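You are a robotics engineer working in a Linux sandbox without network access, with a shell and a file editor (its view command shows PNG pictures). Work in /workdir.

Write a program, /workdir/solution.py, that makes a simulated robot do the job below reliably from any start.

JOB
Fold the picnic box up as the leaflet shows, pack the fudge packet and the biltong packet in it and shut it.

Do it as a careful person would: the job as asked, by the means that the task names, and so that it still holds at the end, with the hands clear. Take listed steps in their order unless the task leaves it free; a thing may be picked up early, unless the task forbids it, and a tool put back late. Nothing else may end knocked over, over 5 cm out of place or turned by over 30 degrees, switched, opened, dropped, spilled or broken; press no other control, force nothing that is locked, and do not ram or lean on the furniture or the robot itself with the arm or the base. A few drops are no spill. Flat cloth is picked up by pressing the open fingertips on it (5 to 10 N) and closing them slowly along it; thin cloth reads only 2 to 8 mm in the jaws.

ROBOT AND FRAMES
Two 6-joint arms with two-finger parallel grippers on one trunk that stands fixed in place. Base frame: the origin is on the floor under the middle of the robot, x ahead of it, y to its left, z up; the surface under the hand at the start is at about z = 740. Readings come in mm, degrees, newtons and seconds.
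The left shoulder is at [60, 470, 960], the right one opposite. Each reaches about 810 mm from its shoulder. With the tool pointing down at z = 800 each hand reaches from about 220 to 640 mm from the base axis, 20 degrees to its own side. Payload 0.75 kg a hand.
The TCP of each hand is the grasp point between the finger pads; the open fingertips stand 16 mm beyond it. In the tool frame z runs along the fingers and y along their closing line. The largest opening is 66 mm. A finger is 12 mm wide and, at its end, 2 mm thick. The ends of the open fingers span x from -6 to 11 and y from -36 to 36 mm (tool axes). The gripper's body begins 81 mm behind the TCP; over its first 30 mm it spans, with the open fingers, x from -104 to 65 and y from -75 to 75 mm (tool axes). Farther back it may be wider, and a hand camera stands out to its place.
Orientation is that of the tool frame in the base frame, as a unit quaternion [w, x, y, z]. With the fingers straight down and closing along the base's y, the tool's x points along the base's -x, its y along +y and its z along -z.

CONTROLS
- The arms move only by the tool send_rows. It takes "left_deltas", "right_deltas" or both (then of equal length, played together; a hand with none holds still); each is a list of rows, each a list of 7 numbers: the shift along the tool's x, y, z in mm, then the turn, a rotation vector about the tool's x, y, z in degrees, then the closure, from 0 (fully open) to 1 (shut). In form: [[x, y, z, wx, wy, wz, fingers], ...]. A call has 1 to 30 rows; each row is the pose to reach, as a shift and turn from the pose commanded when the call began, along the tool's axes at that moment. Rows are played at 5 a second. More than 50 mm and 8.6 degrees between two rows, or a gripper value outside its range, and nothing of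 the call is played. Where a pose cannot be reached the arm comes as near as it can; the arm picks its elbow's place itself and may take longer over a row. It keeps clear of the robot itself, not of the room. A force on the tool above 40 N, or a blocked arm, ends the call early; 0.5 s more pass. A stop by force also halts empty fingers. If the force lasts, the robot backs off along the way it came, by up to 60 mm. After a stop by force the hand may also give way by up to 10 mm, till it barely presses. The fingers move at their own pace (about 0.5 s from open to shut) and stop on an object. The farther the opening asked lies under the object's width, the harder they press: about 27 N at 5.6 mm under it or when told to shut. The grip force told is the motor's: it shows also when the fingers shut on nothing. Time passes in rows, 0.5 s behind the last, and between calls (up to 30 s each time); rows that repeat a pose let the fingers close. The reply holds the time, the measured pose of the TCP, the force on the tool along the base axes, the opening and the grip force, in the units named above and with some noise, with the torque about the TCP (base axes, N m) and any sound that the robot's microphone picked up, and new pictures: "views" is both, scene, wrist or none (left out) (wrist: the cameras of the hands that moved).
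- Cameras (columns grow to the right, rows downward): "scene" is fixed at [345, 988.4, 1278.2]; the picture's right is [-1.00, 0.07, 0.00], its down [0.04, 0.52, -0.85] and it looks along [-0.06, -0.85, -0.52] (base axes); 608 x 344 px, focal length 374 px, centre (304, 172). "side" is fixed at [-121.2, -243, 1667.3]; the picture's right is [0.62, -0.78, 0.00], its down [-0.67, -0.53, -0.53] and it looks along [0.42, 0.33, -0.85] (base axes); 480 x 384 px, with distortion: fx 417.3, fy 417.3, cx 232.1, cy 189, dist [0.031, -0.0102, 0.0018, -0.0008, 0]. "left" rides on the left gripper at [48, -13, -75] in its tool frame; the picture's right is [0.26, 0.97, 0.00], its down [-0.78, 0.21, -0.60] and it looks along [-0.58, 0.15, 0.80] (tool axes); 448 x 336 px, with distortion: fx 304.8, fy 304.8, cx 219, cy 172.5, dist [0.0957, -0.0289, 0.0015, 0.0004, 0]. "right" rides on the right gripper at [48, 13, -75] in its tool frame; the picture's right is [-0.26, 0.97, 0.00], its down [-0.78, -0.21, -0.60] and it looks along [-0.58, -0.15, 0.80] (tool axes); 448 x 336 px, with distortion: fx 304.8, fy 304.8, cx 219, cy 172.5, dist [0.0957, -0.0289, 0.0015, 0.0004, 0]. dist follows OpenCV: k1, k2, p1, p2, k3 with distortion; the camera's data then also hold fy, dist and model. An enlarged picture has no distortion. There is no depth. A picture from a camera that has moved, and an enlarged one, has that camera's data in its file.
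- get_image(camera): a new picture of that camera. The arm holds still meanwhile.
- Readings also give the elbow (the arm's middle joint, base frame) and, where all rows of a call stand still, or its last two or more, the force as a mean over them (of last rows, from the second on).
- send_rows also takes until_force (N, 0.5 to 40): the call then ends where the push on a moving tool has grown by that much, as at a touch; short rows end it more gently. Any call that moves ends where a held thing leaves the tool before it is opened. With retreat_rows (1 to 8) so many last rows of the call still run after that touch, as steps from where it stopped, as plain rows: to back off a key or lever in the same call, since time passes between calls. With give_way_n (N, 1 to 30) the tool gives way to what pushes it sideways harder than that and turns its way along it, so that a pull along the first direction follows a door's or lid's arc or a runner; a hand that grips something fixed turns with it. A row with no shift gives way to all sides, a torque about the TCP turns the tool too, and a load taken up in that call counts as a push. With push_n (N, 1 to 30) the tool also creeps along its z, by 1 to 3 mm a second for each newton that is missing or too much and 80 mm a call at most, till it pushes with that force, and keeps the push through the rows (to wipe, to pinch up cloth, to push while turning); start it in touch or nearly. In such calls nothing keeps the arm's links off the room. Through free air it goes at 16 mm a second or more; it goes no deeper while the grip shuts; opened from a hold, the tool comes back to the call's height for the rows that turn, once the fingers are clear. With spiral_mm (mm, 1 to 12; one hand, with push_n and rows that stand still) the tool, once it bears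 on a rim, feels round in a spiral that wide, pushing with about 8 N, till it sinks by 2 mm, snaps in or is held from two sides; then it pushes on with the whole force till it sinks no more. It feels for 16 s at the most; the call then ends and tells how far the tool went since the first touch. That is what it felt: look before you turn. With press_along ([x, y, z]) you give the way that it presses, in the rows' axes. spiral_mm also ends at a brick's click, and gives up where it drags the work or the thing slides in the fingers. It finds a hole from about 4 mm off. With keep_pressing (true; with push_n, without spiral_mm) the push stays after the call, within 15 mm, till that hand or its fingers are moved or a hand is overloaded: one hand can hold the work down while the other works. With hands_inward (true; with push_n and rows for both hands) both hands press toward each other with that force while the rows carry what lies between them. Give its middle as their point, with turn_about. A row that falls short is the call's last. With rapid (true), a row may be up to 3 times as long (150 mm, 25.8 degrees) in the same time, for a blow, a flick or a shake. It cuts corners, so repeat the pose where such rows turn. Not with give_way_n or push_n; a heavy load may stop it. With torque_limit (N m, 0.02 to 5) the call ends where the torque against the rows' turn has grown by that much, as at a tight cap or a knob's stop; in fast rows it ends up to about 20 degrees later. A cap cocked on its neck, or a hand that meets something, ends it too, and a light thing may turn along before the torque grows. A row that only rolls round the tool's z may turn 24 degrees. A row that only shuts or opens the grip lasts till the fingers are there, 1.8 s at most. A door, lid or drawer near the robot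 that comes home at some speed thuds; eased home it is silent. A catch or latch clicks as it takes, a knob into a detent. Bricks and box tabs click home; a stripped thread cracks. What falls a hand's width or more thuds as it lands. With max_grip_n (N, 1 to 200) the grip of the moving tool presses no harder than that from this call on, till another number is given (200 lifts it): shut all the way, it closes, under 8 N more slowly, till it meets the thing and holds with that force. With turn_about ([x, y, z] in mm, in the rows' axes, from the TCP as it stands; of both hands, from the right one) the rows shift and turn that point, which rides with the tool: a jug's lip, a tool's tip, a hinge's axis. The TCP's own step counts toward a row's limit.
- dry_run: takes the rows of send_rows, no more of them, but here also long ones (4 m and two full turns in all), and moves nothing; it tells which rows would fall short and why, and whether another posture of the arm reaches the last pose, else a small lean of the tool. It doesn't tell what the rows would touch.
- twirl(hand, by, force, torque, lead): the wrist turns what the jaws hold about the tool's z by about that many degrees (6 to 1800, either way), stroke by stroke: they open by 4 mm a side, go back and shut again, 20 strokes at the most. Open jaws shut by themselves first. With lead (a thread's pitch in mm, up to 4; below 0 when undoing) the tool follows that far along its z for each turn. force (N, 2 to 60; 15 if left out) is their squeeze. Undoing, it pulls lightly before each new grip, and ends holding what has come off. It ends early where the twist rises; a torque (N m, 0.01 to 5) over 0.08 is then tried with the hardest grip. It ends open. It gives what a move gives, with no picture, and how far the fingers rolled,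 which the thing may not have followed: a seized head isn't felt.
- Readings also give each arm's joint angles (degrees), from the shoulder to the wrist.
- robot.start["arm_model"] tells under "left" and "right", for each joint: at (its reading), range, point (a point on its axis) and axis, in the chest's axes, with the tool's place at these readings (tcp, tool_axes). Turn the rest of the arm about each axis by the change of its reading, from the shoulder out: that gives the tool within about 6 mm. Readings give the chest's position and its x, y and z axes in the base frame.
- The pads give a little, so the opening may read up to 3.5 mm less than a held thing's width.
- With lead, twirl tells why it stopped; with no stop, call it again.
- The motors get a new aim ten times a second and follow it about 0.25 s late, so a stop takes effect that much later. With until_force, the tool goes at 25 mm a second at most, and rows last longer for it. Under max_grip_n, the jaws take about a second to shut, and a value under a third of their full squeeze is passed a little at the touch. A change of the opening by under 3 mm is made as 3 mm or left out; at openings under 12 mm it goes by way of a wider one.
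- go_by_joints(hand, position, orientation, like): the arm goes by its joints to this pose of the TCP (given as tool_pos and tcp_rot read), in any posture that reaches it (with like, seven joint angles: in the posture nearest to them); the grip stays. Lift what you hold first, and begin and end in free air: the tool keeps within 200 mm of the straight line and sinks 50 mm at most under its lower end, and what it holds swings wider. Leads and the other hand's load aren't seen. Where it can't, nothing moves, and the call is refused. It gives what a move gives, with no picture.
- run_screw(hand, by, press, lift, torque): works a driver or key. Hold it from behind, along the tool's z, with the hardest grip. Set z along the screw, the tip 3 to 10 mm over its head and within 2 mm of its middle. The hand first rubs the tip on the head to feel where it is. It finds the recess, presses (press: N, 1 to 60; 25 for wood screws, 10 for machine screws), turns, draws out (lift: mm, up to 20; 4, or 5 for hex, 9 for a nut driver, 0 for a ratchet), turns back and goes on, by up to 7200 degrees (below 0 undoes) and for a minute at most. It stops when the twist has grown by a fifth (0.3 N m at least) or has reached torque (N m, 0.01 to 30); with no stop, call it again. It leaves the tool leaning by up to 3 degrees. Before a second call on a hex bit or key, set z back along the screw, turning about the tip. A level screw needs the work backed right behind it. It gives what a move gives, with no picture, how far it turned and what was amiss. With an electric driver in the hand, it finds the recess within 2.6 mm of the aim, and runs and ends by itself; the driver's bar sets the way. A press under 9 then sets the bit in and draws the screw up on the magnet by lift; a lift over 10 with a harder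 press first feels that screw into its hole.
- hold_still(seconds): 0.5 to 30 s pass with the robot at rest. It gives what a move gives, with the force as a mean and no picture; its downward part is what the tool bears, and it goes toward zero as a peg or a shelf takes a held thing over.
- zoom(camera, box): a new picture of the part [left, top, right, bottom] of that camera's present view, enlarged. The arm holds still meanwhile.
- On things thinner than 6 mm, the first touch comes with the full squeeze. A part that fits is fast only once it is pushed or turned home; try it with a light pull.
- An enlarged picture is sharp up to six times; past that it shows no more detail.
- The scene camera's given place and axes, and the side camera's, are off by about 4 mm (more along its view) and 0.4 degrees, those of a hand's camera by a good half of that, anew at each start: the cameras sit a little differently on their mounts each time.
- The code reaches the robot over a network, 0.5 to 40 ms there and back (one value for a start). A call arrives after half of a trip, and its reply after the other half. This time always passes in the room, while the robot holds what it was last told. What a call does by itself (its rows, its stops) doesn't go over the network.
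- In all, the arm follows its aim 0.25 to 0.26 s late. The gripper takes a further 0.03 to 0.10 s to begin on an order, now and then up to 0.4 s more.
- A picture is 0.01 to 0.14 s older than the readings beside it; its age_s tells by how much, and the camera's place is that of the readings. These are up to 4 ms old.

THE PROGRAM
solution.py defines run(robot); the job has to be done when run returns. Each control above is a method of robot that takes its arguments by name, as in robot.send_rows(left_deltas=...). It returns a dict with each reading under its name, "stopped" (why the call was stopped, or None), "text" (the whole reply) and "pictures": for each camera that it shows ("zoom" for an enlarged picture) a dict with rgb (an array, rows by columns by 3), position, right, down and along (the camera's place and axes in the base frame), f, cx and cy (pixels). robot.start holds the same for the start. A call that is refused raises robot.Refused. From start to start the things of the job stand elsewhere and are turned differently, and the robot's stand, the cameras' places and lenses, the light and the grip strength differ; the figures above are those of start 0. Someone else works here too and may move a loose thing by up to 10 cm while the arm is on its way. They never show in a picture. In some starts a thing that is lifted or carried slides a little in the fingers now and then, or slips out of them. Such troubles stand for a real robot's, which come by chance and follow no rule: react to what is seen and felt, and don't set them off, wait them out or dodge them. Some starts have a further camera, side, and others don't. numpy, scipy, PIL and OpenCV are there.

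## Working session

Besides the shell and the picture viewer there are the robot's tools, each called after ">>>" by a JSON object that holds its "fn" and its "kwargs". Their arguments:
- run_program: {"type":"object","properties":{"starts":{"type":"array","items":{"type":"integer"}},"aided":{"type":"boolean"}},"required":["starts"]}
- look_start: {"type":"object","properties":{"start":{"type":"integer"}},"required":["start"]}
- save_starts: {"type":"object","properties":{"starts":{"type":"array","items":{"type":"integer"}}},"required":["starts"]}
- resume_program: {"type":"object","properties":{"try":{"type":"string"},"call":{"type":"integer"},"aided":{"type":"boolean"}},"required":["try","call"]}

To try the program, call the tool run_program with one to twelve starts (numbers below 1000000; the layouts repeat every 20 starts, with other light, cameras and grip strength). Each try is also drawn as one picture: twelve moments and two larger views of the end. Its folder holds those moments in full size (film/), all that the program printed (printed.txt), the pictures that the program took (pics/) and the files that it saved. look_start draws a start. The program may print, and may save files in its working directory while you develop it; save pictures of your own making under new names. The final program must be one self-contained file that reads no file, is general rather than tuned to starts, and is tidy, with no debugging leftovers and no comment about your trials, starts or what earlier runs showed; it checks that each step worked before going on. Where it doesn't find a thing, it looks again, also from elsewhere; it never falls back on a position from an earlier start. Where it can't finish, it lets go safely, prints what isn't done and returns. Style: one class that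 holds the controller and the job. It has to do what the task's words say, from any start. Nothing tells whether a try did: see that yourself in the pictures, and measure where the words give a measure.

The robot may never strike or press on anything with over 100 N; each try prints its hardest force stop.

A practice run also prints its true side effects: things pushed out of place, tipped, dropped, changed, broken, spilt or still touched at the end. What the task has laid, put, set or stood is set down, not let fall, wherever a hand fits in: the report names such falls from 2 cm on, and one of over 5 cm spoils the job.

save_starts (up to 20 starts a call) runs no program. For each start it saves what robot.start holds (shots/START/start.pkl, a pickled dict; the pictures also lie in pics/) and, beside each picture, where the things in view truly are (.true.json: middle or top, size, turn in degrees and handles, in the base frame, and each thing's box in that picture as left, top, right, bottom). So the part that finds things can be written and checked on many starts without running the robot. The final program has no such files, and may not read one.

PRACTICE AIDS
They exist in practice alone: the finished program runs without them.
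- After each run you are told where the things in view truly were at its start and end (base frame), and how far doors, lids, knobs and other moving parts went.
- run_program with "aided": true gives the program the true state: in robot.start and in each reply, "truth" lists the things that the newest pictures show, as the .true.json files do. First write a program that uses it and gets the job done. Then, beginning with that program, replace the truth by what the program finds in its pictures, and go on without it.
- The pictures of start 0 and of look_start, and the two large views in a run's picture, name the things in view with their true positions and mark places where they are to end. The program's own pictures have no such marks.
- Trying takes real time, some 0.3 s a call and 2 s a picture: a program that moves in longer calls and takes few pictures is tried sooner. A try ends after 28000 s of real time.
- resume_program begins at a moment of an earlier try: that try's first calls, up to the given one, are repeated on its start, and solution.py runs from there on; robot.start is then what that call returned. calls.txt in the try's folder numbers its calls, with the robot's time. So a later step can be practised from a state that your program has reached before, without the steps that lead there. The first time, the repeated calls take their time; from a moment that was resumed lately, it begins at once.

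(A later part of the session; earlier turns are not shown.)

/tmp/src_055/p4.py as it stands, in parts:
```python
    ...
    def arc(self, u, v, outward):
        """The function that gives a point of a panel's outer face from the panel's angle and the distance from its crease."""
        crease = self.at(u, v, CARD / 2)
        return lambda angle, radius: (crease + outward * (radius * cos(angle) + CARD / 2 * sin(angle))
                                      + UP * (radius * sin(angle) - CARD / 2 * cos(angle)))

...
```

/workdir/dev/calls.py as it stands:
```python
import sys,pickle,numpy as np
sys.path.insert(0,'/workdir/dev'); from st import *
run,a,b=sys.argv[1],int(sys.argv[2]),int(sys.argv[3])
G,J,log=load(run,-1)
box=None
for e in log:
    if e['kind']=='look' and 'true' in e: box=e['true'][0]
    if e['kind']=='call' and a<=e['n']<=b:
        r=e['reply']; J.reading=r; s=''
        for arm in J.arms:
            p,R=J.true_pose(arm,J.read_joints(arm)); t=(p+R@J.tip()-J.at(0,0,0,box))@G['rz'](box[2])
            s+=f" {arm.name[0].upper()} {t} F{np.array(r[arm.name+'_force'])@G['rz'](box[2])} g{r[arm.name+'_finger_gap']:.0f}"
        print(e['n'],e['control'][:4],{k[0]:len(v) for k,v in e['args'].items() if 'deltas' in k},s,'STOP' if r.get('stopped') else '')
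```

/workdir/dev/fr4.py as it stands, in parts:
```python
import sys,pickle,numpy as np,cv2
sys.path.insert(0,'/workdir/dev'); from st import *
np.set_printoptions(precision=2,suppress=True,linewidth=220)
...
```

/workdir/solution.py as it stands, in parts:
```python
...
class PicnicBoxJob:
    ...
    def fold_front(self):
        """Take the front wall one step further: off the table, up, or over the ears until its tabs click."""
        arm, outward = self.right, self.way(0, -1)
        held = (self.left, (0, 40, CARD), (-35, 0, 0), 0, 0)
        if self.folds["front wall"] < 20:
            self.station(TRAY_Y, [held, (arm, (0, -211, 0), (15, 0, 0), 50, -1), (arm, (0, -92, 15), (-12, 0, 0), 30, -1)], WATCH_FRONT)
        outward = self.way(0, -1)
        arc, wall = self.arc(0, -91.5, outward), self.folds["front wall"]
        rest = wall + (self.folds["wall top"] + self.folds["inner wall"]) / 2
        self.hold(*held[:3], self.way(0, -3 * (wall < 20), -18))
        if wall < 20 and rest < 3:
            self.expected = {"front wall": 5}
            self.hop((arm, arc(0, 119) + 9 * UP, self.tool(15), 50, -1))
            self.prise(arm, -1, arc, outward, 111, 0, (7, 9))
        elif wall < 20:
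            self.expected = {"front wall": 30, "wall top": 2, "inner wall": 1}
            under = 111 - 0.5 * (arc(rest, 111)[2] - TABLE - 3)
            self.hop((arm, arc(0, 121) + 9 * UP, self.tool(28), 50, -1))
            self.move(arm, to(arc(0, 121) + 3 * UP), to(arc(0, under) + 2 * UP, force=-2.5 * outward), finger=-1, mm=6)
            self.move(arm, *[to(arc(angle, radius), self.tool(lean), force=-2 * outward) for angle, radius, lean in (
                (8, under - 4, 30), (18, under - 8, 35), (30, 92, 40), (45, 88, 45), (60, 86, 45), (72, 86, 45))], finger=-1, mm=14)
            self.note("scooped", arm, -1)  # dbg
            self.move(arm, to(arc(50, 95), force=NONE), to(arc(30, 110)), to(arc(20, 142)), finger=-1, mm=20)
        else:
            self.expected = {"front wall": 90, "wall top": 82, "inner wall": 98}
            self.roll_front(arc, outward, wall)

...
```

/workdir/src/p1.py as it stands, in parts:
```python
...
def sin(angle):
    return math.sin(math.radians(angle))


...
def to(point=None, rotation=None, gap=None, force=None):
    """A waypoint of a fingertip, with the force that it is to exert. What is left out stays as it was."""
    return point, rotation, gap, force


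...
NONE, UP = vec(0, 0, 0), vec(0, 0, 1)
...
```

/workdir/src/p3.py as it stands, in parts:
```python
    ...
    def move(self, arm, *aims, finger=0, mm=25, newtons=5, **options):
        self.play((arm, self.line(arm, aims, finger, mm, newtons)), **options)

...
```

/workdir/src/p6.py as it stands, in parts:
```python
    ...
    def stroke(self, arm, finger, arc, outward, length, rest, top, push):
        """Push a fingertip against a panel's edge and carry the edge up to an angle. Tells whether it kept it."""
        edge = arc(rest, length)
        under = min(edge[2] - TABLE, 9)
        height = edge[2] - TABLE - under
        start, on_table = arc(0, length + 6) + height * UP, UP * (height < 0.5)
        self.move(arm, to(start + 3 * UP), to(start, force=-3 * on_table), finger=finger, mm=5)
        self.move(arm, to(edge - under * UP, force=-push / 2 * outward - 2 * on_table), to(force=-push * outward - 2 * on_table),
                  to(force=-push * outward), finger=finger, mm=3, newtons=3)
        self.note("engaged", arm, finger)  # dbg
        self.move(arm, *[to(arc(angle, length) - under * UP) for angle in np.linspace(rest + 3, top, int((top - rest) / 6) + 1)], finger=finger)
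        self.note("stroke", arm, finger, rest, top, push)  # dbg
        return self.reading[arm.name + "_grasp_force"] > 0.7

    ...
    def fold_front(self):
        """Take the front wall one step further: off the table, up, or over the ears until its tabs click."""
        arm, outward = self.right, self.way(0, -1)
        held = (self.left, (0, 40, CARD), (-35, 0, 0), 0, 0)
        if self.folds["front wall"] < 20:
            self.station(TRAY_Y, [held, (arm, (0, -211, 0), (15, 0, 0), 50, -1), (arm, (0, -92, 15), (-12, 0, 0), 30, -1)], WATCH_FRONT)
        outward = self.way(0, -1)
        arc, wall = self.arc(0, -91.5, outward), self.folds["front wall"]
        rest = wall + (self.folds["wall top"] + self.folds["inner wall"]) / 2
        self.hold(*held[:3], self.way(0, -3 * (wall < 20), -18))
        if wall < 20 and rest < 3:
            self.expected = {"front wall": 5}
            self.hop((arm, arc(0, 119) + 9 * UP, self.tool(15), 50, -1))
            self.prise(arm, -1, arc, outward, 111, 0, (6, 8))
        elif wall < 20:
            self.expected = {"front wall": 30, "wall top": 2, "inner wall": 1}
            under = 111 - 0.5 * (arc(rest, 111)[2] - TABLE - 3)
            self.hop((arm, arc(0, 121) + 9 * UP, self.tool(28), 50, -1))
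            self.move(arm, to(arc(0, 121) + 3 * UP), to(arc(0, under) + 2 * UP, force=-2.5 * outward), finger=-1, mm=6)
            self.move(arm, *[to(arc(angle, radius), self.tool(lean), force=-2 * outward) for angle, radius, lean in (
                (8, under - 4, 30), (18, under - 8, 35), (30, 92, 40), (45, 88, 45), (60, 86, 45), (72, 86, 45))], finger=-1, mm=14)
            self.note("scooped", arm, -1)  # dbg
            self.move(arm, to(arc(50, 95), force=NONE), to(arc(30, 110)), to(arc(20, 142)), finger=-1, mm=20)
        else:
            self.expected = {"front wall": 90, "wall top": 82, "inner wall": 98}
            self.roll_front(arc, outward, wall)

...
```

```bash
cd /workdir; cat > /tmp/e.py <<'E'
import sys; sys.path.insert(0,'/workdir/dev'); from ed import *
rep('''        self.move(arm, *[to(arc(angle, length) - under * UP) for angle in np.linspace(rest + 3, top, int((top - rest) / 6) + 1)], finger=finger)
''','''        self.move(arm, *[to(arc(angle, length) - under * UP, force=-np.clip(400 / length / sin(angle), 4, push) * outward)
                         for angle in np.linspace(rest + 3, top, int((top - rest) / 6) + 1)], finger=finger)
''')
rep("0, (6, 8))","0, (7, 9))")
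E
python3 /tmp/e.py; for s in 2 5 17 12; do echo "== $s"; awk '/STEP roll the front/{p=1} /STEP fold the back/{p=0} p' runs/055_start$s/out.txt | grep -v "missing\| fit \|moved\|released\|engaged\| roll \|STOP" | sed 's/fs:[0-9]* ns:[0-9]* fbe:[0-9]* nbe:[0-9]* ffe:[0-9]* nfe:[0-9]*//' | cut -c1-200 | head -36; done
```

```text
== 2
[365] look ok [421.3 44.4 -2.3] err [1.1 0.1 0.1] fbe:6 nbe:7 ffe:-3 | true 
[365] t=618 station [421.3 44.4 -2.3] -100.0 [322.0 42.0 -3.0] 13.7 |  [-1.1 -0.1 -0.1]
[379] look ok [321.8 32.5 1.4] err [0.6 0.0 0.1] fbe:6 nbe:7 ffe:-3 | true 
[379] t=640 station [321.8 32.5 1.4] 10.6 [322.0 42.0 -3.0] 13.7 |  [-0.6 -0.0 -0.1]
[391] look ok [319.6 37.2 -0.6] err [0.4 -0.4 0.2] fbe:6 nbe:7 ffe:-3 | true 
[405] t=681 stroke 0 40 7 R + [-4.7 -121.3 87.8] - [-3.7 -169.4 73.7] err [-4.7 8.5 2.1] F [-0.4 -1.2 -2.7] gap 50.1 gf 0.1 |  [-0.4 0.4 -0.2]
[409] t=688 stroke 0 40 9 R + [-4.8 -119.9 89.0] - [-3.7 -168.0 75.1] err [-4.7 9.8 3.4] F [-0.3 -0.4 -2.2] gap 50.1 gf 0.0 |  [-0.4 0.4 -0.2]
[412] look ok [319.6 37.5 -0.8] err [0.4 -0.0 0.3] fbe:6 nbe:7 ffe:-3 | true 
[426] t=716 stroke 0 40 7 R + [-0.1 -124.1 86.4] - [0.4 -172.6 72.6] err [0.1 5.1 1.0] F [0.4 -2.2 -2.5] gap 50.4 gf 1.0 |  fw:30 wt:12 iw:11 [0.6 0.0 -0.3]
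[429] look ok [321.0 35.9 -0.8] err [0.8 -0.6 0.3] fbe:6 nbe:7 ffe:-3 | true  fw:11
[429] t=724 station [321.0 35.9 -0.8] 12.3 [322.0 42.0 -3.0] 13.7 |  fw:11 [-0.8 0.6 -0.3]
[441] look FAILED [322.0 42.0 -3.0] err [5.7 4.5 -3.1]  | true  fw:11
[442] look ok [317.0 37.2 0.4] err [0.7 -0.3 0.3] fbe:6 nbe:7 ffe:-3 | true  fw:11
[454] t=764 scooped R + [-1.5 -83.8 117.2] - [-1.5 -119.2 81.8] err [-1.9 -0.4 -0.9] F [-2.5 -6.0 1.6] gap 50.1 gf 0.3 |  fw:67 wt:7 iw:6 [0.2 -0.7 -0.3]
[457] look FAILED [317.0 37.2 0.4] err [-0.2 0.7 0.3]  | true  fw:30
[458] look ok [317.2 35.7 0.4] err [-0.1 -0.8 0.3] fbe:6 nbe:7 ffe:-3 fw:3 wt:-3 | true  fw:30
[470] t=794 up R + [-3.9 -98.0 91.2] - [-3.6 -133.6 56.0] err [-3.3 -1.1 -1.8] F [-1.5 -3.6 1.4] gap 50.1 gf 0.1 |  fw:84 wt:5 iw:4 [1.1 0.8 -0.3]
[478] t=805 pinch R + [-1.4 -79.8 25.2] - [-1.4 -92.1 25.1] err [2.2 4.6 8.7] F [0.6 0.6 -2.5] gap 12.3 gf 7.2 |  fw:90 wt:70 iw:104 [3.1 2.8 0.3]
[479] t=806 pressed 12 False R + [-0.6 -80.1 23.2] - [-0.7 -92.7 23.0] err [3.0 4.4 8.7] F [-0.4 -2.1 12.1] gap 12.6 gf 9.2 |  fw:90 wt:71 iw:103 [3.1 2.8 0.3]
[480] t=808 pressed 20 False R + [-0.5 -84.1 18.2] - [-0.5 -92.8 18.1] err [3.1 2.5 3.7] F [2.0 0.4 15.7] gap 8.7 gf 15.1 |  fw:90 wt:80 iw:100 [3.1 2.8 0.3]
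[481] heard click, click
[481] t=809 pressed 26 True R + [-0.5 -84.1 18.1] - [-0.5 -92.8 18.0] err [3.1 2.5 3.6] F [2.1 2.3 19.6] gap 8.7 gf 15.6 |  fw:90 wt:80 iw:100 [3.1 2.8 0.3]
[487] look FAILED [317.2 35.7 0.4] err [-3.1 -2.8 -0.0]  | true  fw:90 wt:80 iw:99
[488] look ok [320.5 38.5 0.7] err [0.2 -0.0 0.3] ns:-5 fbe:6 nbe:7 ffe:8 nfe:11 fw:5 | true  fw:90 wt:80 iw:99
== 5
[375] look ok [388.1 52.0 -0.5] err [0.3 -0.1 -0.1] fbe:-3 nbe:7 ffe:5 nfe:8 | true 
[375] t=621 station [388.1 52.0 -0.5] 2.6 [330.0 42.0 -1.0] 13.4 |  [-0.3 0.1 0.1]
[389] look ok [324.3 34.5 3.7] err [-0.3 -1.1 0.1] fbe:-3 nbe:8 ffe:5 nfe:8 | true 
[389] t=643 station [324.3 34.5 3.7] 9.3 [330.0 42.0 -1.0] 13.4 |  [0.3 1.1 -0.1]
[403] look ok [314.7 31.0 5.5] err [0.1 -0.6 -0.4] fbe:-3 nbe:8 ffe:5 nfe:8 | true 
[403] t=664 station [314.7 31.0 5.5] 7.3 [330.0 42.0 -1.0] 13.4 |  [-0.1 0.6 0.4]
[417] look ok [328.2 28.1 7.9] err [-0.5 -0.5 -0.4] fbe:-3 nbe:8 ffe:6 nfe:8 | true 
[417] t=684 station [328.2 28.1 7.9] 6.3 [330.0 42.0 -1.0] 13.4 |  [0.5 0.5 0.4]
[431] look ok [316.2 29.8 6.4] err [-0.5 0.2 -0.0] fbe:-3 nbe:8 ffe:6 nfe:8 | true 
[432] t=706 TROUBLE the box is not where the hands have room |  [0.5 -0.2 0.0]
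[433] look ok [316.8 29.6 6.4] err [0.2 0.0 -0.1] fbe:-3 nbe:8 ffe:6 nfe:8 | true 
[433] t=707 station [316.8 29.6 6.4] 6.7 [330.0 42.0 -1.0] 13.4 |  [-0.2 -0.0 0.1]
[447] look ok [328.4 42.7 0.1] err [-0.3 0.2 -0.1] fbe:-3 nbe:9 ffe:6 nfe:8 | true 
[461] t=749 stroke 0 40 7 R + [-8.9 -116.9 87.4] - [-8.1 -164.6 73.4] err [-7.6 12.6 1.7] F [0.6 -0.3 -2.2] gap 49.7 gf 0.0 |  fw:3 [0.3 -0.2 0.1]
[465] t=756 stroke 0 40 9 R + [-0.3 -122.7 86.5] - [-0.1 -170.8 72.6] err [0.3 7.5 0.9] F [1.3 -2.8 -1.7] gap 50.0 gf 0.8 |  fw:32 wt:12 iw:11 [0.3 0.8 0.1]
[468] look ok [328.2 43.0 -0.0] err [-0.5 -0.5 -0.6] fbe:-3 nbe:9 ffe:6 nfe:8 | true  fw:12
[479] t=782 scooped R + [-3.1 -82.5 118.1] - [-3.5 -117.7 83.1] err [-1.8 1.0 0.2] F [-1.8 -4.8 0.3] gap 49.7 gf 0.2 |  fw:68 wt:6 iw:5 [0.5 -0.5 0.6]
[482] look ok [327.9 43.2 0.1] err [0.2 -0.3 -0.1] fbe:-3 nbe:9 ffe:6 nfe:8 wt:-3 | true  fw:30
[494] t=808 up R + [-3.5 -95.5 89.9] - [-3.7 -131.0 54.4] err [-3.6 0.9 -3.1] F [-2.5 -4.1 2.0] gap 50.2 gf 0.1 |  fw:86 wt:4 iw:4 [-0.2 0.3 0.1]
[502] t=818 pinch R + [-4.2 -83.7 22.2] - [-4.3 -92.1 22.1] err [-2.3 2.2 5.7] F [0.4 0.1 -1.7] gap 8.4 gf 15.4 |  fw:90 wt:69 iw:111 [0.8 2.3 0.7]
[503] t=820 pressed 12 False R + [-4.4 -83.4 20.7] - [-4.4 -92.0 20.6] err [-2.5 2.8 6.2] F [-3.3 -3.6 15.4] gap 8.6 gf 15.6 |  fw:90 wt:78 iw:103 [0.8 2.3 0.7]
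[504] heard click, click
[504] t=820 pressed 20 True R + [-4.2 -82.9 19.4] - [-4.3 -91.8 19.2] err [-2.3 3.0 4.9] F [-1.8 -2.5 21.8] gap 8.9 gf 16.5 |  fw:90 wt:81 iw:100 [0.8 2.3 0.7]
[510] look BAD [329.3 44.8 0.6] err [0.6 -0.7 -0.2] fbe:-3 nbe:9 ffe:9 nfe:11 fw:13 | true  fw:90 wt:80 iw:99
== 17
[300] look ok [437.9 39.6 -4.2] err [0.4 -2.1 -1.1] ffe:3 | true 
[300] t=527 station [437.9 39.6 -4.2] -100.0 [353.0 42.0 0.0] 11.1 |  [-0.4 2.1 1.1]
[314] look ok [354.9 37.3 2.4] err [-1.6 0.2 -0.6] fs:-3 ffe:3 | true 
[323] t=567 stroke 0 40 7 R + [-9.5 -119.2 85.8] - [-9.4 -166.9 72.1] err [-6.1 9.1 0.4] F [0.8 -0.1 -2.7] gap 49.6 gf 0.2 |  [1.6 -1.2 0.6]
[327] t=574 stroke 0 40 9 R + [-9.8 -116.4 86.3] - [-9.6 -164.0 72.5] err [-6.3 11.9 0.8] F [0.0 0.2 -2.6] gap 49.6 gf 0.0 |  [1.6 -1.2 0.6]
[330] look ok [354.5 36.3 2.4] err [-2.0 0.3 -0.5] fs:-4 ffe:3 | true 
[344] t=603 stroke 0 40 7 R + [-3.8 -125.1 83.7] - [-4.0 -173.3 70.6] err [-0.5 3.8 -1.1] F [1.9 -1.6 -2.8] gap 49.9 gf 1.2 |  fw:30 wt:12 iw:10 [2.0 -0.3 0.5]
[347] look FAILED [354.5 36.3 2.4] err [-2.0 1.3 -0.5]  | true  fw:10
[348] look ok [355.1 33.4 2.3] err [-1.3 -1.7 -0.6] fs:-3 ffe:3 | true  fw:10
[348] t=613 station [355.1 33.4 2.3] 9.2 [353.0 42.0 0.0] 11.1 |  fw:10 [1.3 1.7 0.6]
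[362] look FAILED [353.0 42.0 0.0] err [-0.5 4.0 -2.3]  | true  fw:10
[363] look ok [352.1 36.7 1.7] err [-1.4 -1.3 -0.6] fs:-3 ffe:3 | true  fw:10
[377] t=657 scooped R + [-4.0 -84.6 118.6] - [-4.3 -120.2 83.2] err [-1.6 0.5 0.5] F [-2.9 -5.2 1.7] gap 50.2 gf 1.0 |  fw:66 wt:7 iw:6 [1.4 1.3 0.6]
[380] look FAILED [352.1 36.7 1.7] err [-1.4 -1.3 -0.6]  | true  fw:29 wt:2
[381] look ok [352.4 37.0 1.9] err [-1.0 -1.0 -0.4] ffe:3 | true  fw:29 wt:2
[393] t=686 up R + [-3.4 -98.6 89.4] - [-4.0 -134.2 54.4] err [-1.6 -1.5 -3.5] F [-2.0 -3.4 0.6] gap 49.9 gf 0.2 |  fw:83 wt:5 iw:4 [1.0 1.0 0.4]
[400] t=694 pinch R + [-6.6 -81.4 14.6] - [-6.6 -89.8 14.5] err [-4.9 3.2 -1.9] F [1.2 4.5 -2.3] gap 8.4 gf 16.2 |  fw:90 wt:69 iw:111 [1.0 1.0 0.4]
[401] t=696 pressed 12 False R + [-6.8 -81.3 13.2] - [-6.8 -90.0 13.1] err [-5.0 3.4 -1.2] F [-2.5 -2.1 17.9] gap 8.7 gf 16.6 |  fw:90 wt:79 iw:101 [1.0 1.0 0.4]
[402] heard click, click
[402] t=696 pressed 20 True R + [-6.7 -81.0 11.2] - [-6.7 -89.7 11.1] err [-5.0 3.7 -3.3] F [1.6 2.0 20.3] gap 8.7 gf 17.0 |  fw:90 wt:80 iw:100 [1.0 1.0 0.4]
[406] look FAILED [352.4 37.0 1.9] err [-0.1 1.0 -0.7]  | true  fw:90 wt:80 iw:99
[407] look ok [351.9 34.2 2.2] err [-0.6 -1.8 -0.4] ffe:9 nfe:9 | true  fw:90 wt:80 iw:99
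== 12
[265] look ok [419.7 39.8 -2.5] err [0.7 -1.5 -0.2] fbe:-3 nbe:3 ffe:-3 | true 
[265] t=481 station [419.7 39.8 -2.5] 0.1 [335.0 42.0 0.0] 13.4 |  [-0.7 1.5 0.2]
[279] look ok [337.2 42.4 -2.1] err [-0.9 -1.9 -0.5] fbe:-3 nbe:3 ffe:-3 | true 
[289] t=520 stroke 0 40 7 R + [-4.4 -121.4 88.7] - [-4.0 -169.0 75.0] err [-2.6 9.2 3.3] F [1.0 -0.3 -3.7] gap 49.5 gf 0.0 |  [0.9 0.9 0.2]
[293] t=528 stroke 0 40 9 R + [-0.1 -123.5 86.5] - [-0.1 -171.5 72.9] err [1.4 6.9 1.3] F [1.2 -2.1 -3.1] gap 49.9 gf 0.4 |  fw:32 wt:11 iw:10 [0.9 0.9 0.2]
[296] look ok [338.3 41.7 -2.0] err [0.3 -1.6 0.0] fbe:-3 nbe:3 ffe:-3 | true  fw:11
[307] t=553 scooped R + [-2.3 -85.4 116.0] - [-2.7 -120.6 80.9] err [-1.3 -1.6 -1.9] F [-1.7 -4.5 2.9] gap 49.7 gf 0.5 |  fw:65 wt:7 iw:6 [0.7 -0.4 0.3]
[310] look ok [338.8 40.0 -2.1] err [-0.3 -1.3 -0.4] fbe:-3 nbe:4 ffe:-3 | true  fw:29
[322] t=580 up R + [-2.4 -97.7 90.4] - [-2.2 -132.5 55.3] err [-1.9 -0.1 -2.4] F [-2.4 -3.7 1.2] gap 49.5 gf 0.0 |  fw:84 wt:5 iw:4 [0.3 1.3 0.1]
[329] t=589 pinch R + [-3.9 -83.1 16.2] - [-3.8 -91.9 16.2] err [-3.4 1.6 -0.2] F [0.2 1.6 -0.8] gap 8.8 gf 9.0 |  fw:90 wt:69 iw:111 [0.3 1.3 0.1]
[330] heard click, click
[330] t=590 pressed 12 True R + [-4.2 -82.6 12.5] - [-4.2 -91.8 12.4] err [-3.8 2.1 -1.9] F [1.0 0.5 14.8] gap 9.2 gf 10.5 |  fw:90 wt:81 iw:100 [0.3 1.3 0.1]
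[334] look ok [338.2 38.9 -2.2] err [0.1 -1.4 -0.3] fbe:-3 nbe:4 ffe:9 nfe:10 fw:5 | true  fw:90 wt:80 iw:99
```

```bash
cd /workdir; sed -i "s/t=(p+R@J.tip()-J.at(0,0,0,box))@G\['rz'\](box\[2\])/t=(p+R@J.tip()-J.at(0,0,0,box))@G['rz'](box[2]) if len(sys.argv)<5 else p+R@J.tip()/" dev/calls.py; python3 dev/calls.py 055_start5 390 431 w | cut -c1-150; awk '/^\[389\]/{p=1} /^\[432\]/{p=0} p' runs/055_start5/out.txt | grep moved
```

```text
390 send {'l': 15, 'r': 15}  L [314.  161.5 829.6] F[-3.4  2.1  0.3] g0 R [331.7 -90.9 832. ] F[-3.5 -3.3  1.2] g0 
391 send {'l': 4, 'r': 4}  L [315.4 159.7 753.8] F[0.7 0.2 2.1] g0 R [331.3 -89.4 757. ] F[-0.2  0.2  1.4] g0 
392 send {'r': 1}  L [315.2 159.6 753. ] F[ 0.2 -1.4  1.6] g0 R [331.8 -90.8 754.3] F[-2.7 -3.   2. ] g0 
393 send {'l': 1}  L [314.  159.7 753.1] F[-0.6  2.2  1.1] g0 R [332.1 -91.  754.1] F[-2.2 -1.7  1.3] g0 
394 send {'l': 1}  L [315.7 159.7 753.1] F[-1.4  2.2  1.4] g0 R [332.2 -90.9 754.2] F[-2.1 -2.8  1.4] g0 
395 send {'l': 6, 'r': 6}  L [315.9 159.6 741.2] F[ 1.4 -2.9  6.5] g0 R [333.2 -91.  743.2] F[ 1.   1.5 12.4] g0 
396 send {'l': 3, 'r': 3}  L [327.2 166.2 741.4] F[-6.8 -1.4 10.8] g0 R [332.5 -87.1 743.3] F[ 2.3 -4.1 13.9] g0 
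397 send {'l': 2, 'r': 2}  L [338.1 173.9 741.5] F[-3.4 -0.7  5.4] g0 R [328.9 -85.5 743.3] F[ 8.9  0.8 13.4] g0 
398 send {'l': 2, 'r': 2}  L [326.5 171.4 741.6] F[5.3 2.1 7. ] g0 R [328.2 -89.1 743.3] F[1.2 4.2 8.8] g0 
399 send {'l': 2, 'r': 2}  L [346.  180.6 741.2] F[-3.8  1.8  7.8] g0 R [328.4 -89.3 743.5] F[-1.2 -1.7  5.8] g0 
400 send {'l': 4, 'r': 4}  L [315.8 172.5 741.4] F[5.8 0.  5.1] g0 R [327.9 -95.8 743.4] F[-0.5  2.4  8.1] g0 
401 send {'l': 5, 'r': 5}  L [317.9 171.8 757.4] F[-0.3 -0.2 -2.4] g0 R [328.1 -95.7 755. ] F[ 1.5  1.5 -2.6] g0 
402 send {'l': 4, 'r': 4}  L [315.2 174.5 833.3] F[-0.3 -0.1 -2.6] g0 R [327.3 -96.7 828.3] F[ 0.1  0.5 -2.6] g0 
403 send {'l': 15, 'r': 15}  L [330.6 212.5 943. ] F[ 2.6 -2.3 -0.7] g66 R [ 333.  -219.6  941.2] F[ 2.9  1.3 -0.3] g66 
404 send {'l': 15, 'r': 15}  L [303.5 157.9 829.8] F[-1.7  2.6  0.5] g0 R [328.  -95.4 828.5] F[-1.5 -3.1  0.3] g0 
405 send {'l': 4, 'r': 4}  L [304.7 155.2 755.7] F[ 0.  -0.7  2.1] g0 R [327.3 -94.4 753.4] F[ 0.4 -0.8  1. ] g0 
406 send {'l': 1, 'r': 1}  L [302.1 156.5 753.1] F[-0.4  0.6  0.8] g0 R [326.6 -95.4 752.8] F[-1.7 -2.1  1.3] g0 
407 send {'l': 1, 'r': 1}  L [300.5 156.5 752.5] F[-1.   0.3  1.8] g0 R [326.3 -95.2 753.1] F[-2.  -2.2  0.8] g0 
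408 send {'l': 1, 'r': 1}  L [304.1 154.8 755.7] F[ 0.1 -1.7 -1.6] g0 R [328.8 -91.8 754.8] F[-2.1 -2.4  1.1] g0 
409 send {'l': 6, 'r': 6}  L [304.1 156.7 741.1] F[ 0.4 -3.6  6.6] g0 R [328.3 -91.3 743.3] F[ 3.   1.9 13. ] g0 
410 send {'l': 4, 'r': 4}  L [329.4 167.4 741. ] F[-9.2  2.1 13. ] g0 R [332.8 -82.9 743.2] F[-3.4 -7.7 16.5] g0 
411 send {'l': 2, 'r': 2}  L [337.8 172.2 741.4] F[-6.2  0.5  6.3] g0 R [327.8 -79.8 743.5] F[ 5.9 -1.3 10.6] g0 
412 send {'l': 2, 'r': 2}  L [328.4 168.4 741.2] F[6.4 1.3 8.5] g0 R [330.  -85.7 743.4] F[-1.9  4.7  7.9] g0 
413 send {'l': 2, 'r': 2}  L [349.3 183.  741.5] F[-2.9  0.9  2.5] g0 R [321.4 -77.9 743.8] F[-0.5 -2.4  4.2] g0 
414 send {'l': 3, 'r': 3}  L [314.2 167.9 741.4] F[4.5 0.2 2. ] g0 R [341.6 -96.2 743.7] F[-2.4  2.4  8. ] g0 
415 send {'l': 5, 'r': 5}  L [315.9 163.7 757.1] F[ 0.  -1.8 -3.4] g0 R [341.6 -95.9 754.6] F[-0.5 -0.  -1.7] g0 
416 send {'l': 4, 'r': 4}  L [313.5 165.8 831.8] F[-1.   0.5 -2.3] g0 R [343.2 -95.6 833. ] F[ 0.7 -1.3 -2.1] g0 
417 send {'l': 15, 'r': 15}  L [332.  211.3 943.6] F[ 3.1 -1.7 -1.8] g66 R [ 334.7 -218.9  946.3] F[ 3.5  1.2 -0.6] g66 
418 send {'l': 15, 'r': 15}  L [310.6 151.9 829.1] F[-1.8  3.3  1.4] g0 R [344.6 -94.5 830.5] F[-3.1 -3.   0.5] g0 
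419 send {'l': 4, 'r': 4}  L [311.2 150.  755. ] F[0.  0.  1.2] g0 R [345.1 -91.7 755.9] F[1.  0.6 0.8] g0 
420 send {'l': 1, 'r': 1}  L [312.  153.8 752.6] F[-1.6  2.4  1.1] g0 R [347.3 -96.7 753.3] F[0.  0.1 0.3] g0 
421 send {'l': 1, 'r': 1}  L [311.3 152.1 754.5] F[ 0.   0.1 -2.4] g0 R [346.  -97.6 752.6] F[-3.5 -1.5  1.2] g0 
422 send {'r': 1}  L [311.  151.3 755. ] F[ 0.1  0.5 -2.6] g0 R [347.7 -94.1 756.3] F[ 3.   2.5 -2.2] g0 
423 send {'l': 6, 'r': 6}  L [310.5 151.1 741.1] F[ 1.6 -1.4  9.1] g0 R [345.6 -94.7 743.1] F[5.1 3.6 9.4] g0 
424 send {'l': 4, 'r': 4}  L [327.1 165.8 741.2] F[-8.   0.3 11.8] g0 R [326.9 -83.8 743.8] F[ 5.6 -0.5  7.2] g0 
425 send {'l': 2, 'r': 2}  L [335.1 170.3 741.4] F[-4.6  0.8  5.2] g0 R [326.8 -83.7 743.7] F[-3.5 -0.8  5.8] g0 
426 send {'l': 2, 'r': 2}  L [328.  168.3 741.1] F[ 5.8  3.8 10.3] g0 R [327.4 -87.9 743.6] F[0.1 3.5 6.3] g0 
427 send {'l': 3, 'r': 3}  L [350.8 181.6 741.7] F[ 0.1 -0.   0.9] g0 R [327.8 -87.5 743.7] F[-2.7 -4.2  6.7] g0 
428 send {'l': 4, 'r': 4}  L [316.7 174.3 741.2] F[ 6.4 -0.7  5. ] g0 R [326.5 -95.1 743.4] F[1.3 2.3 8.5] g0 
429 send {'l': 5, 'r': 5}  L [317.5 173.2 757.4] F[-0.  -0.3 -2.3] g0 R [326.8 -94.7 754.7] F[ 1.2  0.8 -3.2] g0 
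430 send {'l': 4, 'r': 4}  L [316.9 175.  830.2] F[-0.1  0.  -2.5] g0 R [324.7 -95.9 830.2] F[ 0.2 -0.7 -3.1] g0 
431 send {'l': 15, 'r': 15}  L [330.7 212.  944.1] F[ 3.  -1.7 -1.5] g66 R [ 331.5 -218.9  943.3] F[ 2.7  1.5 -1. ] g66 
      moved picnic box [325.0, 42.0, 742.0] 3.0 -> [316.0, 36.0, 742.0] 6.0 tilt 0
      moved picnic box [316.0, 36.0, 741.0] 6.0 -> [329.0, 44.0, 742.0] 2.0 tilt 0
      moved picnic box [327.0, 43.0, 742.0] 2.0 -> [331.0, 48.0, 742.0] 1.0 tilt 0
      moved picnic box [331.0, 48.0, 742.0] 1.0 -> [330.0, 34.0, 742.0] 9.0 tilt 0
      moved picnic box [330.0, 33.0, 741.0] 9.0 -> [329.0, 44.0, 741.0] 2.0 tilt 0
      moved picnic box [328.0, 41.0, 742.0] 3.0 -> [318.0, 34.0, 742.0] 7.0 tilt 0
```

```bash
cd /workdir; for s in 2 5 7 8 12 13 15 17 19; do echo "== $s"; awk '/STEP roll the front/{p=1} /STEP fold the back/{p=0} p' runs/055_start$s/out.txt | grep "engaged\|stroke" | sed 's/fs:[0-9]* ns:[0-9]* fbe:[0-9]* nbe:[0-9]* ffe:[0-9]* nfe:[0-9]*//' | paste - - | sed 's/\t.*stroke \(0 40 [0-9]*\).*gf/ => \1 gf/' | cut -c1-200 | head -8; done; for s in 2 5 7 8 12 13 15 17 19; do awk '/STEP fold the back/{p=1} /STEP fold the far wing/{p=0} p' runs/055_start$s/out.txt | grep "engaged\|stroke" | sed 's/fs:[0-9]* ns:.*iw:[0-9]*//' | paste - - | sed 's/\t.*stroke \(0 40 [0-9]*\).*gf/ => \1 gf/' | cut -c1-200 | head -8; done
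```

```text
== 2
[404] t=679 engaged R + [0.5 -152.0 14.7] - [0.8 -201.4 1.2] err [-0.3 2.1 1.3] F [-1.1 -10.3 -2.1] gap 51.2 gf 4.2 => 0 40 7 gf 0.1 |  [-0.4 0.4 -0.2]
[408] t=686 engaged R + [1.2 -151.4 15.0] - [1.5 -201.3 1.2] err [0.4 2.4 1.4] F [0.5 -12.1 -0.8] gap 51.8 gf 5.9 => 0 40 9 gf 0.0 |  [-0.4 0.4 -0.2]
[425] t=715 engaged R + [1.1 -152.1 14.8] - [1.4 -201.8 1.2] err [0.9 1.5 1.4] F [-0.9 -9.8 -0.2] gap 51.5 gf 5.0 => 0 40 7 gf 1.0 |  fw:30 wt:12 iw:11 [0.6 0.0 -0.3]
== 5
[460] t=747 engaged R + [-0.3 -151.2 14.9] - [-0.7 -200.7 1.3] err [-0.2 2.3 1.5] F [-0.5 -10.5 0.7] gap 51.3 gf 5.4 => 0 40 7 gf 0.0 |  fw:3 [0.3 -0.2 0.1]
[464] t=754 engaged R + [-0.4 -150.1 15.1] - [-0.5 -199.6 1.3] err [0.0 3.4 1.5] F [-2.1 -13.3 0.3] gap 51.3 gf 5.9 => 0 40 9 gf 0.8 |  fw:32 wt:12 iw:11 [0.3 0.8 0.1]
== 7
[351] t=613 engaged R + [2.9 -151.7 15.8] - [2.6 -201.1 2.2] err [0.9 0.3 2.4] F [-1.6 -10.5 0.2] gap 51.3 gf 4.7 => 0 40 7 gf 0.1 |  fw:3 wt:-2 [-0.3 -1.7 -0.4]
[355] t=620 engaged R + [2.5 -150.4 16.0] - [2.1 -200.6 2.3] err [0.4 1.2 2.5] F [-0.8 -13.2 2.6] gap 52.0 gf 6.9 => 0 40 9 gf 0.5 |  fw:33 wt:11 iw:10 [-0.3 -1.7 -0.4]
== 8
[406] t=691 engaged R + [1.1 -151.6 15.1] - [0.8 -200.6 1.6] err [0.5 1.9 1.7] F [0.2 -8.8 -2.4] gap 50.9 gf 3.4 => 0 40 7 gf 0.2 |  [-0.2 -0.4 -0.0]
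[410] t=698 engaged R + [-0.4 -151.1 15.1] - [-0.5 -200.8 1.7] err [-0.8 2.0 1.9] F [0.5 -11.8 -1.7] gap 51.5 gf 5.5 => 0 40 9 gf 1.4 |  fw:32 wt:11 iw:10 [-0.2 -0.4 -0.0]
== 12
[288] t=519 engaged R + [-0.7 -151.1 14.0] - [-1.0 -200.6 0.6] err [0.6 3.5 0.7] F [-0.0 -7.8 -2.0] gap 51.3 gf 4.7 => 0 40 7 gf 0.0 |  [0.9 0.9 0.2]
[292] t=526 engaged R + [1.0 -150.3 13.7] - [0.8 -200.2 0.2] err [2.3 4.1 0.4] F [0.4 -10.7 -0.1] gap 51.7 gf 5.5 => 0 40 9 gf 0.4 |  fw:32 wt:11 iw:10 [0.9 0.9 0.2]
== 13
[322] t=579 engaged R + [3.6 -151.0 15.2] - [3.4 -200.6 1.5] err [2.0 1.2 1.7] F [-0.2 -10.3 -0.2] gap 51.5 gf 4.5 => 0 40 7 gf 0.3 |  [-0.4 -1.4 -0.3]
[326] t=586 engaged R + [3.5 -150.7 15.5] - [3.4 -200.6 1.7] err [2.0 1.4 1.9] F [-1.3 -12.1 -0.6] gap 51.8 gf 6.5 => 0 40 9 gf 0.0 |  [-0.4 -1.4 -0.3]
[341] t=614 engaged R + [2.8 -151.7 14.9] - [2.8 -201.0 1.6] err [1.5 1.0 1.7] F [-1.2 -9.8 0.7] gap 51.1 gf 4.6 => 0 40 7 gf 0.7 |  fw:31 wt:12 iw:11 [0.0 -1.0 -0.4]
[345] t=621 engaged R + [-0.4 -141.5 18.4] - [0.1 -189.7 4.1] err [-1.1 12.0 4.2] F [0.5 -3.8 -1.8] gap 50.2 gf 1.4 => 0 40 9 gf 0.4 |  fw:37 wt:7 iw:6 [0.0 -1.0 -0.4]
== 15
[330] t=585 engaged R + [-1.2 -150.9 14.5] - [-1.4 -200.1 0.8] err [0.4 1.6 0.9] F [-1.1 -9.4 -0.2] gap 51.1 gf 5.1 => 0 40 7 gf 0.1 |  [0.9 -1.4 0.2]
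[334] t=592 engaged R + [-0.3 -149.9 14.8] - [-0.3 -200.0 0.8] err [1.4 2.2 1.1] F [-0.4 -14.4 0.3] gap 52.0 gf 8.1 => 0 40 9 gf 0.0 |  [1.9 -1.3 0.2]
[345] t=616 engaged R + [-2.4 -151.5 14.3] - [-2.8 -200.7 0.6] err [-0.1 1.3 0.7] F [-0.4 -9.5 -0.7] gap 51.1 gf 4.7 => 0 40 7 gf 1.6 |  fw:30 wt:12 iw:11 [1.3 -1.1 0.4]
== 17
[322] t=565 engaged R + [-2.5 -149.9 14.4] - [-3.2 -199.3 0.8] err [0.3 2.5 1.0] F [3.0 -7.9 -1.5] gap 51.3 gf 5.0 => 0 40 7 gf 0.2 |  [1.6 -1.2 0.6]
[326] t=572 engaged R + [-3.7 -150.2 14.4] - [-4.3 -199.4 1.0] err [-0.8 2.3 1.2] F [-1.9 -10.3 -1.6] gap 51.0 gf 4.6 => 0 40 9 gf 0.0 |  [1.6 -1.2 0.6]
[343] t=601 engaged R + [-3.5 -150.8 14.4] - [-4.1 -199.8 1.1] err [-0.4 2.7 1.2] F [0.6 -7.3 0.1] gap 50.8 gf 3.8 => 0 40 7 gf 1.2 |  fw:30 wt:12 iw:10 [2.0 -0.3 0.5]
== 19
[349] t=621 engaged R + [-1.2 -152.0 14.4] - [-1.1 -201.5 1.0] err [-0.9 0.9 1.2] F [-0.6 -9.3 -1.4] gap 51.3 gf 4.8 => 0 40 7 gf 0.0 |  [1.0 -0.8 -0.2]
[353] t=628 engaged R + [-0.1 -151.5 14.8] - [0.5 -201.4 1.1] err [-0.4 1.2 1.3] F [1.8 -10.6 -1.9] gap 51.7 gf 6.0 => 0 40 9 gf 0.8 |  fw:31 wt:11 iw:10 [1.0 -0.8 -0.5]
[499] t=842 engaged L + [-1.2 360.7 0.0] - [-0.9 311.8 13.3] err [-1.3 -1.3 0.1] F [-1.1 4.7 -2.3] gap 50.7 gf 1.5 => 0 40 4 gf 1.4 |  bw:6 l:32 fl:4 [-1.2 -0.2 -0.0]
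[524] t=851 engaged L + [-3.2 360.6 -0.1] - [-3.0 311.9 13.0] err [-4.7 -2.2 -0.1] F [-2.4 4.7 -0.5] gap 50.5 gf 2.0 => 0 40 4 gf 2.0 |  bw:5 l:32 fl:4 [-1.0 -1.1 0.1]
[414] t=717 engaged L + [-4.0 360.9 -1.0] - [-3.9 311.8 12.1] err [-3.5 -2.6 -0.9] F [-1.2 5.4 -2.3] gap 50.8 gf 2.6 => 0 40 4 gf 1.3 |  bw:6 l:32 fl:4 [-0.0 -1.6 -0.1]
[469] t=794 engaged L + [-1.8 361.3 0.5] - [-1.5 312.3 13.6] err [-2.8 -2.1 0.6] F [-0.9 6.2 -2.8] gap 50.7 gf 2.7 => 0 40 4 gf 0.0 |  [-0.7 -1.5 0.1]
[473] t=803 engaged L + [-4.3 361.0 0.0] - [-3.9 311.9 13.3] err [-5.3 -2.4 0.1] F [-2.1 7.1 -2.6] gap 50.9 gf 2.8 => 0 40 5 gf 1.8 |  bw:3 l:36 fl:4 [-0.7 -1.5 0.1]
[348] t=619 engaged L + [-1.3 360.8 0.8] - [-1.5 312.0 14.2] err [-1.4 -2.7 0.9] F [-3.1 6.5 -0.5] gap 50.6 gf 2.4 => 0 40 4 gf 1.8 |  l:37 fl:5 [0.1 -1.7 0.0]
[399] t=715 engaged L + [-3.3 360.3 -1.7] - [-3.3 311.8 11.0] err [-4.6 -1.9 -1.7] F [-1.1 4.0 -2.4] gap 50.2 gf 1.5 => 0 40 4 gf 0.2 |  [-0.7 -0.6 -0.2]
[403] t=724 engaged L + [-4.1 359.9 -1.2] - [-4.1 310.8 11.8] err [-3.3 -2.6 -1.1] F [-1.4 7.1 -0.7] gap 50.8 gf 4.3 => 0 40 5 gf 1.7 |  bw:7 l:32 fl:4 [-0.7 -0.6 -0.2]
[398] t=709 engaged L + [-0.9 361.4 1.4] - [-0.8 312.5 14.6] err [-1.9 -1.8 1.5] F [-2.7 4.5 0.8] gap 50.7 gf 2.4 => 0 40 4 gf 1.6 |  bw:6 l:32 fl:4 [-1.0 -1.4 0.0]
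[421] t=730 engaged L + [2.1 361.2 2.3] - [2.3 312.5 15.6] err [-0.9 -3.2 2.4] F [-2.5 4.6 0.7] gap 50.5 gf 2.0 => 0 40 4 gf 0.0 |  [-2.3 -2.8 -0.2]
[425] t=738 engaged L + [-1.2 361.8 1.9] - [-1.1 312.6 15.4] err [-2.3 -3.9 2.1] F [-2.6 5.6 0.9] gap 51.0 gf 3.5 => 0 40 5 gf 1.8 |  bw:7 l:30 fl:4 [-2.3 -3.8 -0.2]
[414] t=728 engaged L + [-2.9 360.9 1.0] - [-3.2 312.1 14.2] err [-3.3 -2.4 1.0] F [-2.9 5.4 -0.2] gap 50.5 gf 2.8 => 0 40 4 gf 1.6 |  bw:3 l:34 fl:4 [0.4 -1.6 0.1]
```

```bash
cd /workdir; ls; wc -l src/*.py; cat dev/build; ls runs | tail -20
```

```text
__pycache__
dev
keep
pics
runs
shots
solution.py
src
start0
  155 src/p1.py
   98 src/p2.py
  167 src/p3.py
  269 src/p4.py
  154 src/p5.py
  400 src/p6.py
  206 src/p7.py
 1449 total
#!/usr/bin/env python3
# build final | dev [NAME=VALUE ...] [resume RUN INDEX]
import sys,re,pickle,glob,py_compile
def source(dev):
    s=''.join(open(f).read().rstrip('\n')+'\n\n' for f in sorted(glob.glob('/workdir/src/p?.py'))).rstrip('\n')+'\n'
    if dev: return s+open('/workdir/dev/devjob.py').read()
    return ''.join(l for l in s.splitlines(True) if not l.rstrip().endswith('# dbg'))
if __name__=='__main__':
    a=sys.argv[2:]; s=source(sys.argv[1]=='dev')
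    if 'resume' in a:
        i=a.index('resume'); e=next(e for e in pickle.load(open(f'/workdir/runs/{a[i+1]}/log.pkl','rb')) if e['kind']=='state' and e['index']==int(a[i+2])); s+=f'RESUME={e["state"]!r}\n'; print('resume at call',e['n'],e['step']); del a[i:i+3]
    s+=''.join(x+'\n' for x in a)
    open('/workdir/solution.py','w').write(s); py_compile.compile('/workdir/solution.py',doraise=True); print(len(s.splitlines()),'lines')
053_start17
053_start19
053_start2
053_start3
053_start5
053_start7
053_start8
054_start12
055_start0
055_start1
055_start12
055_start13
055_start15
055_start17
055_start19
055_start2
055_start3
055_start5
055_start7
055_start8
```

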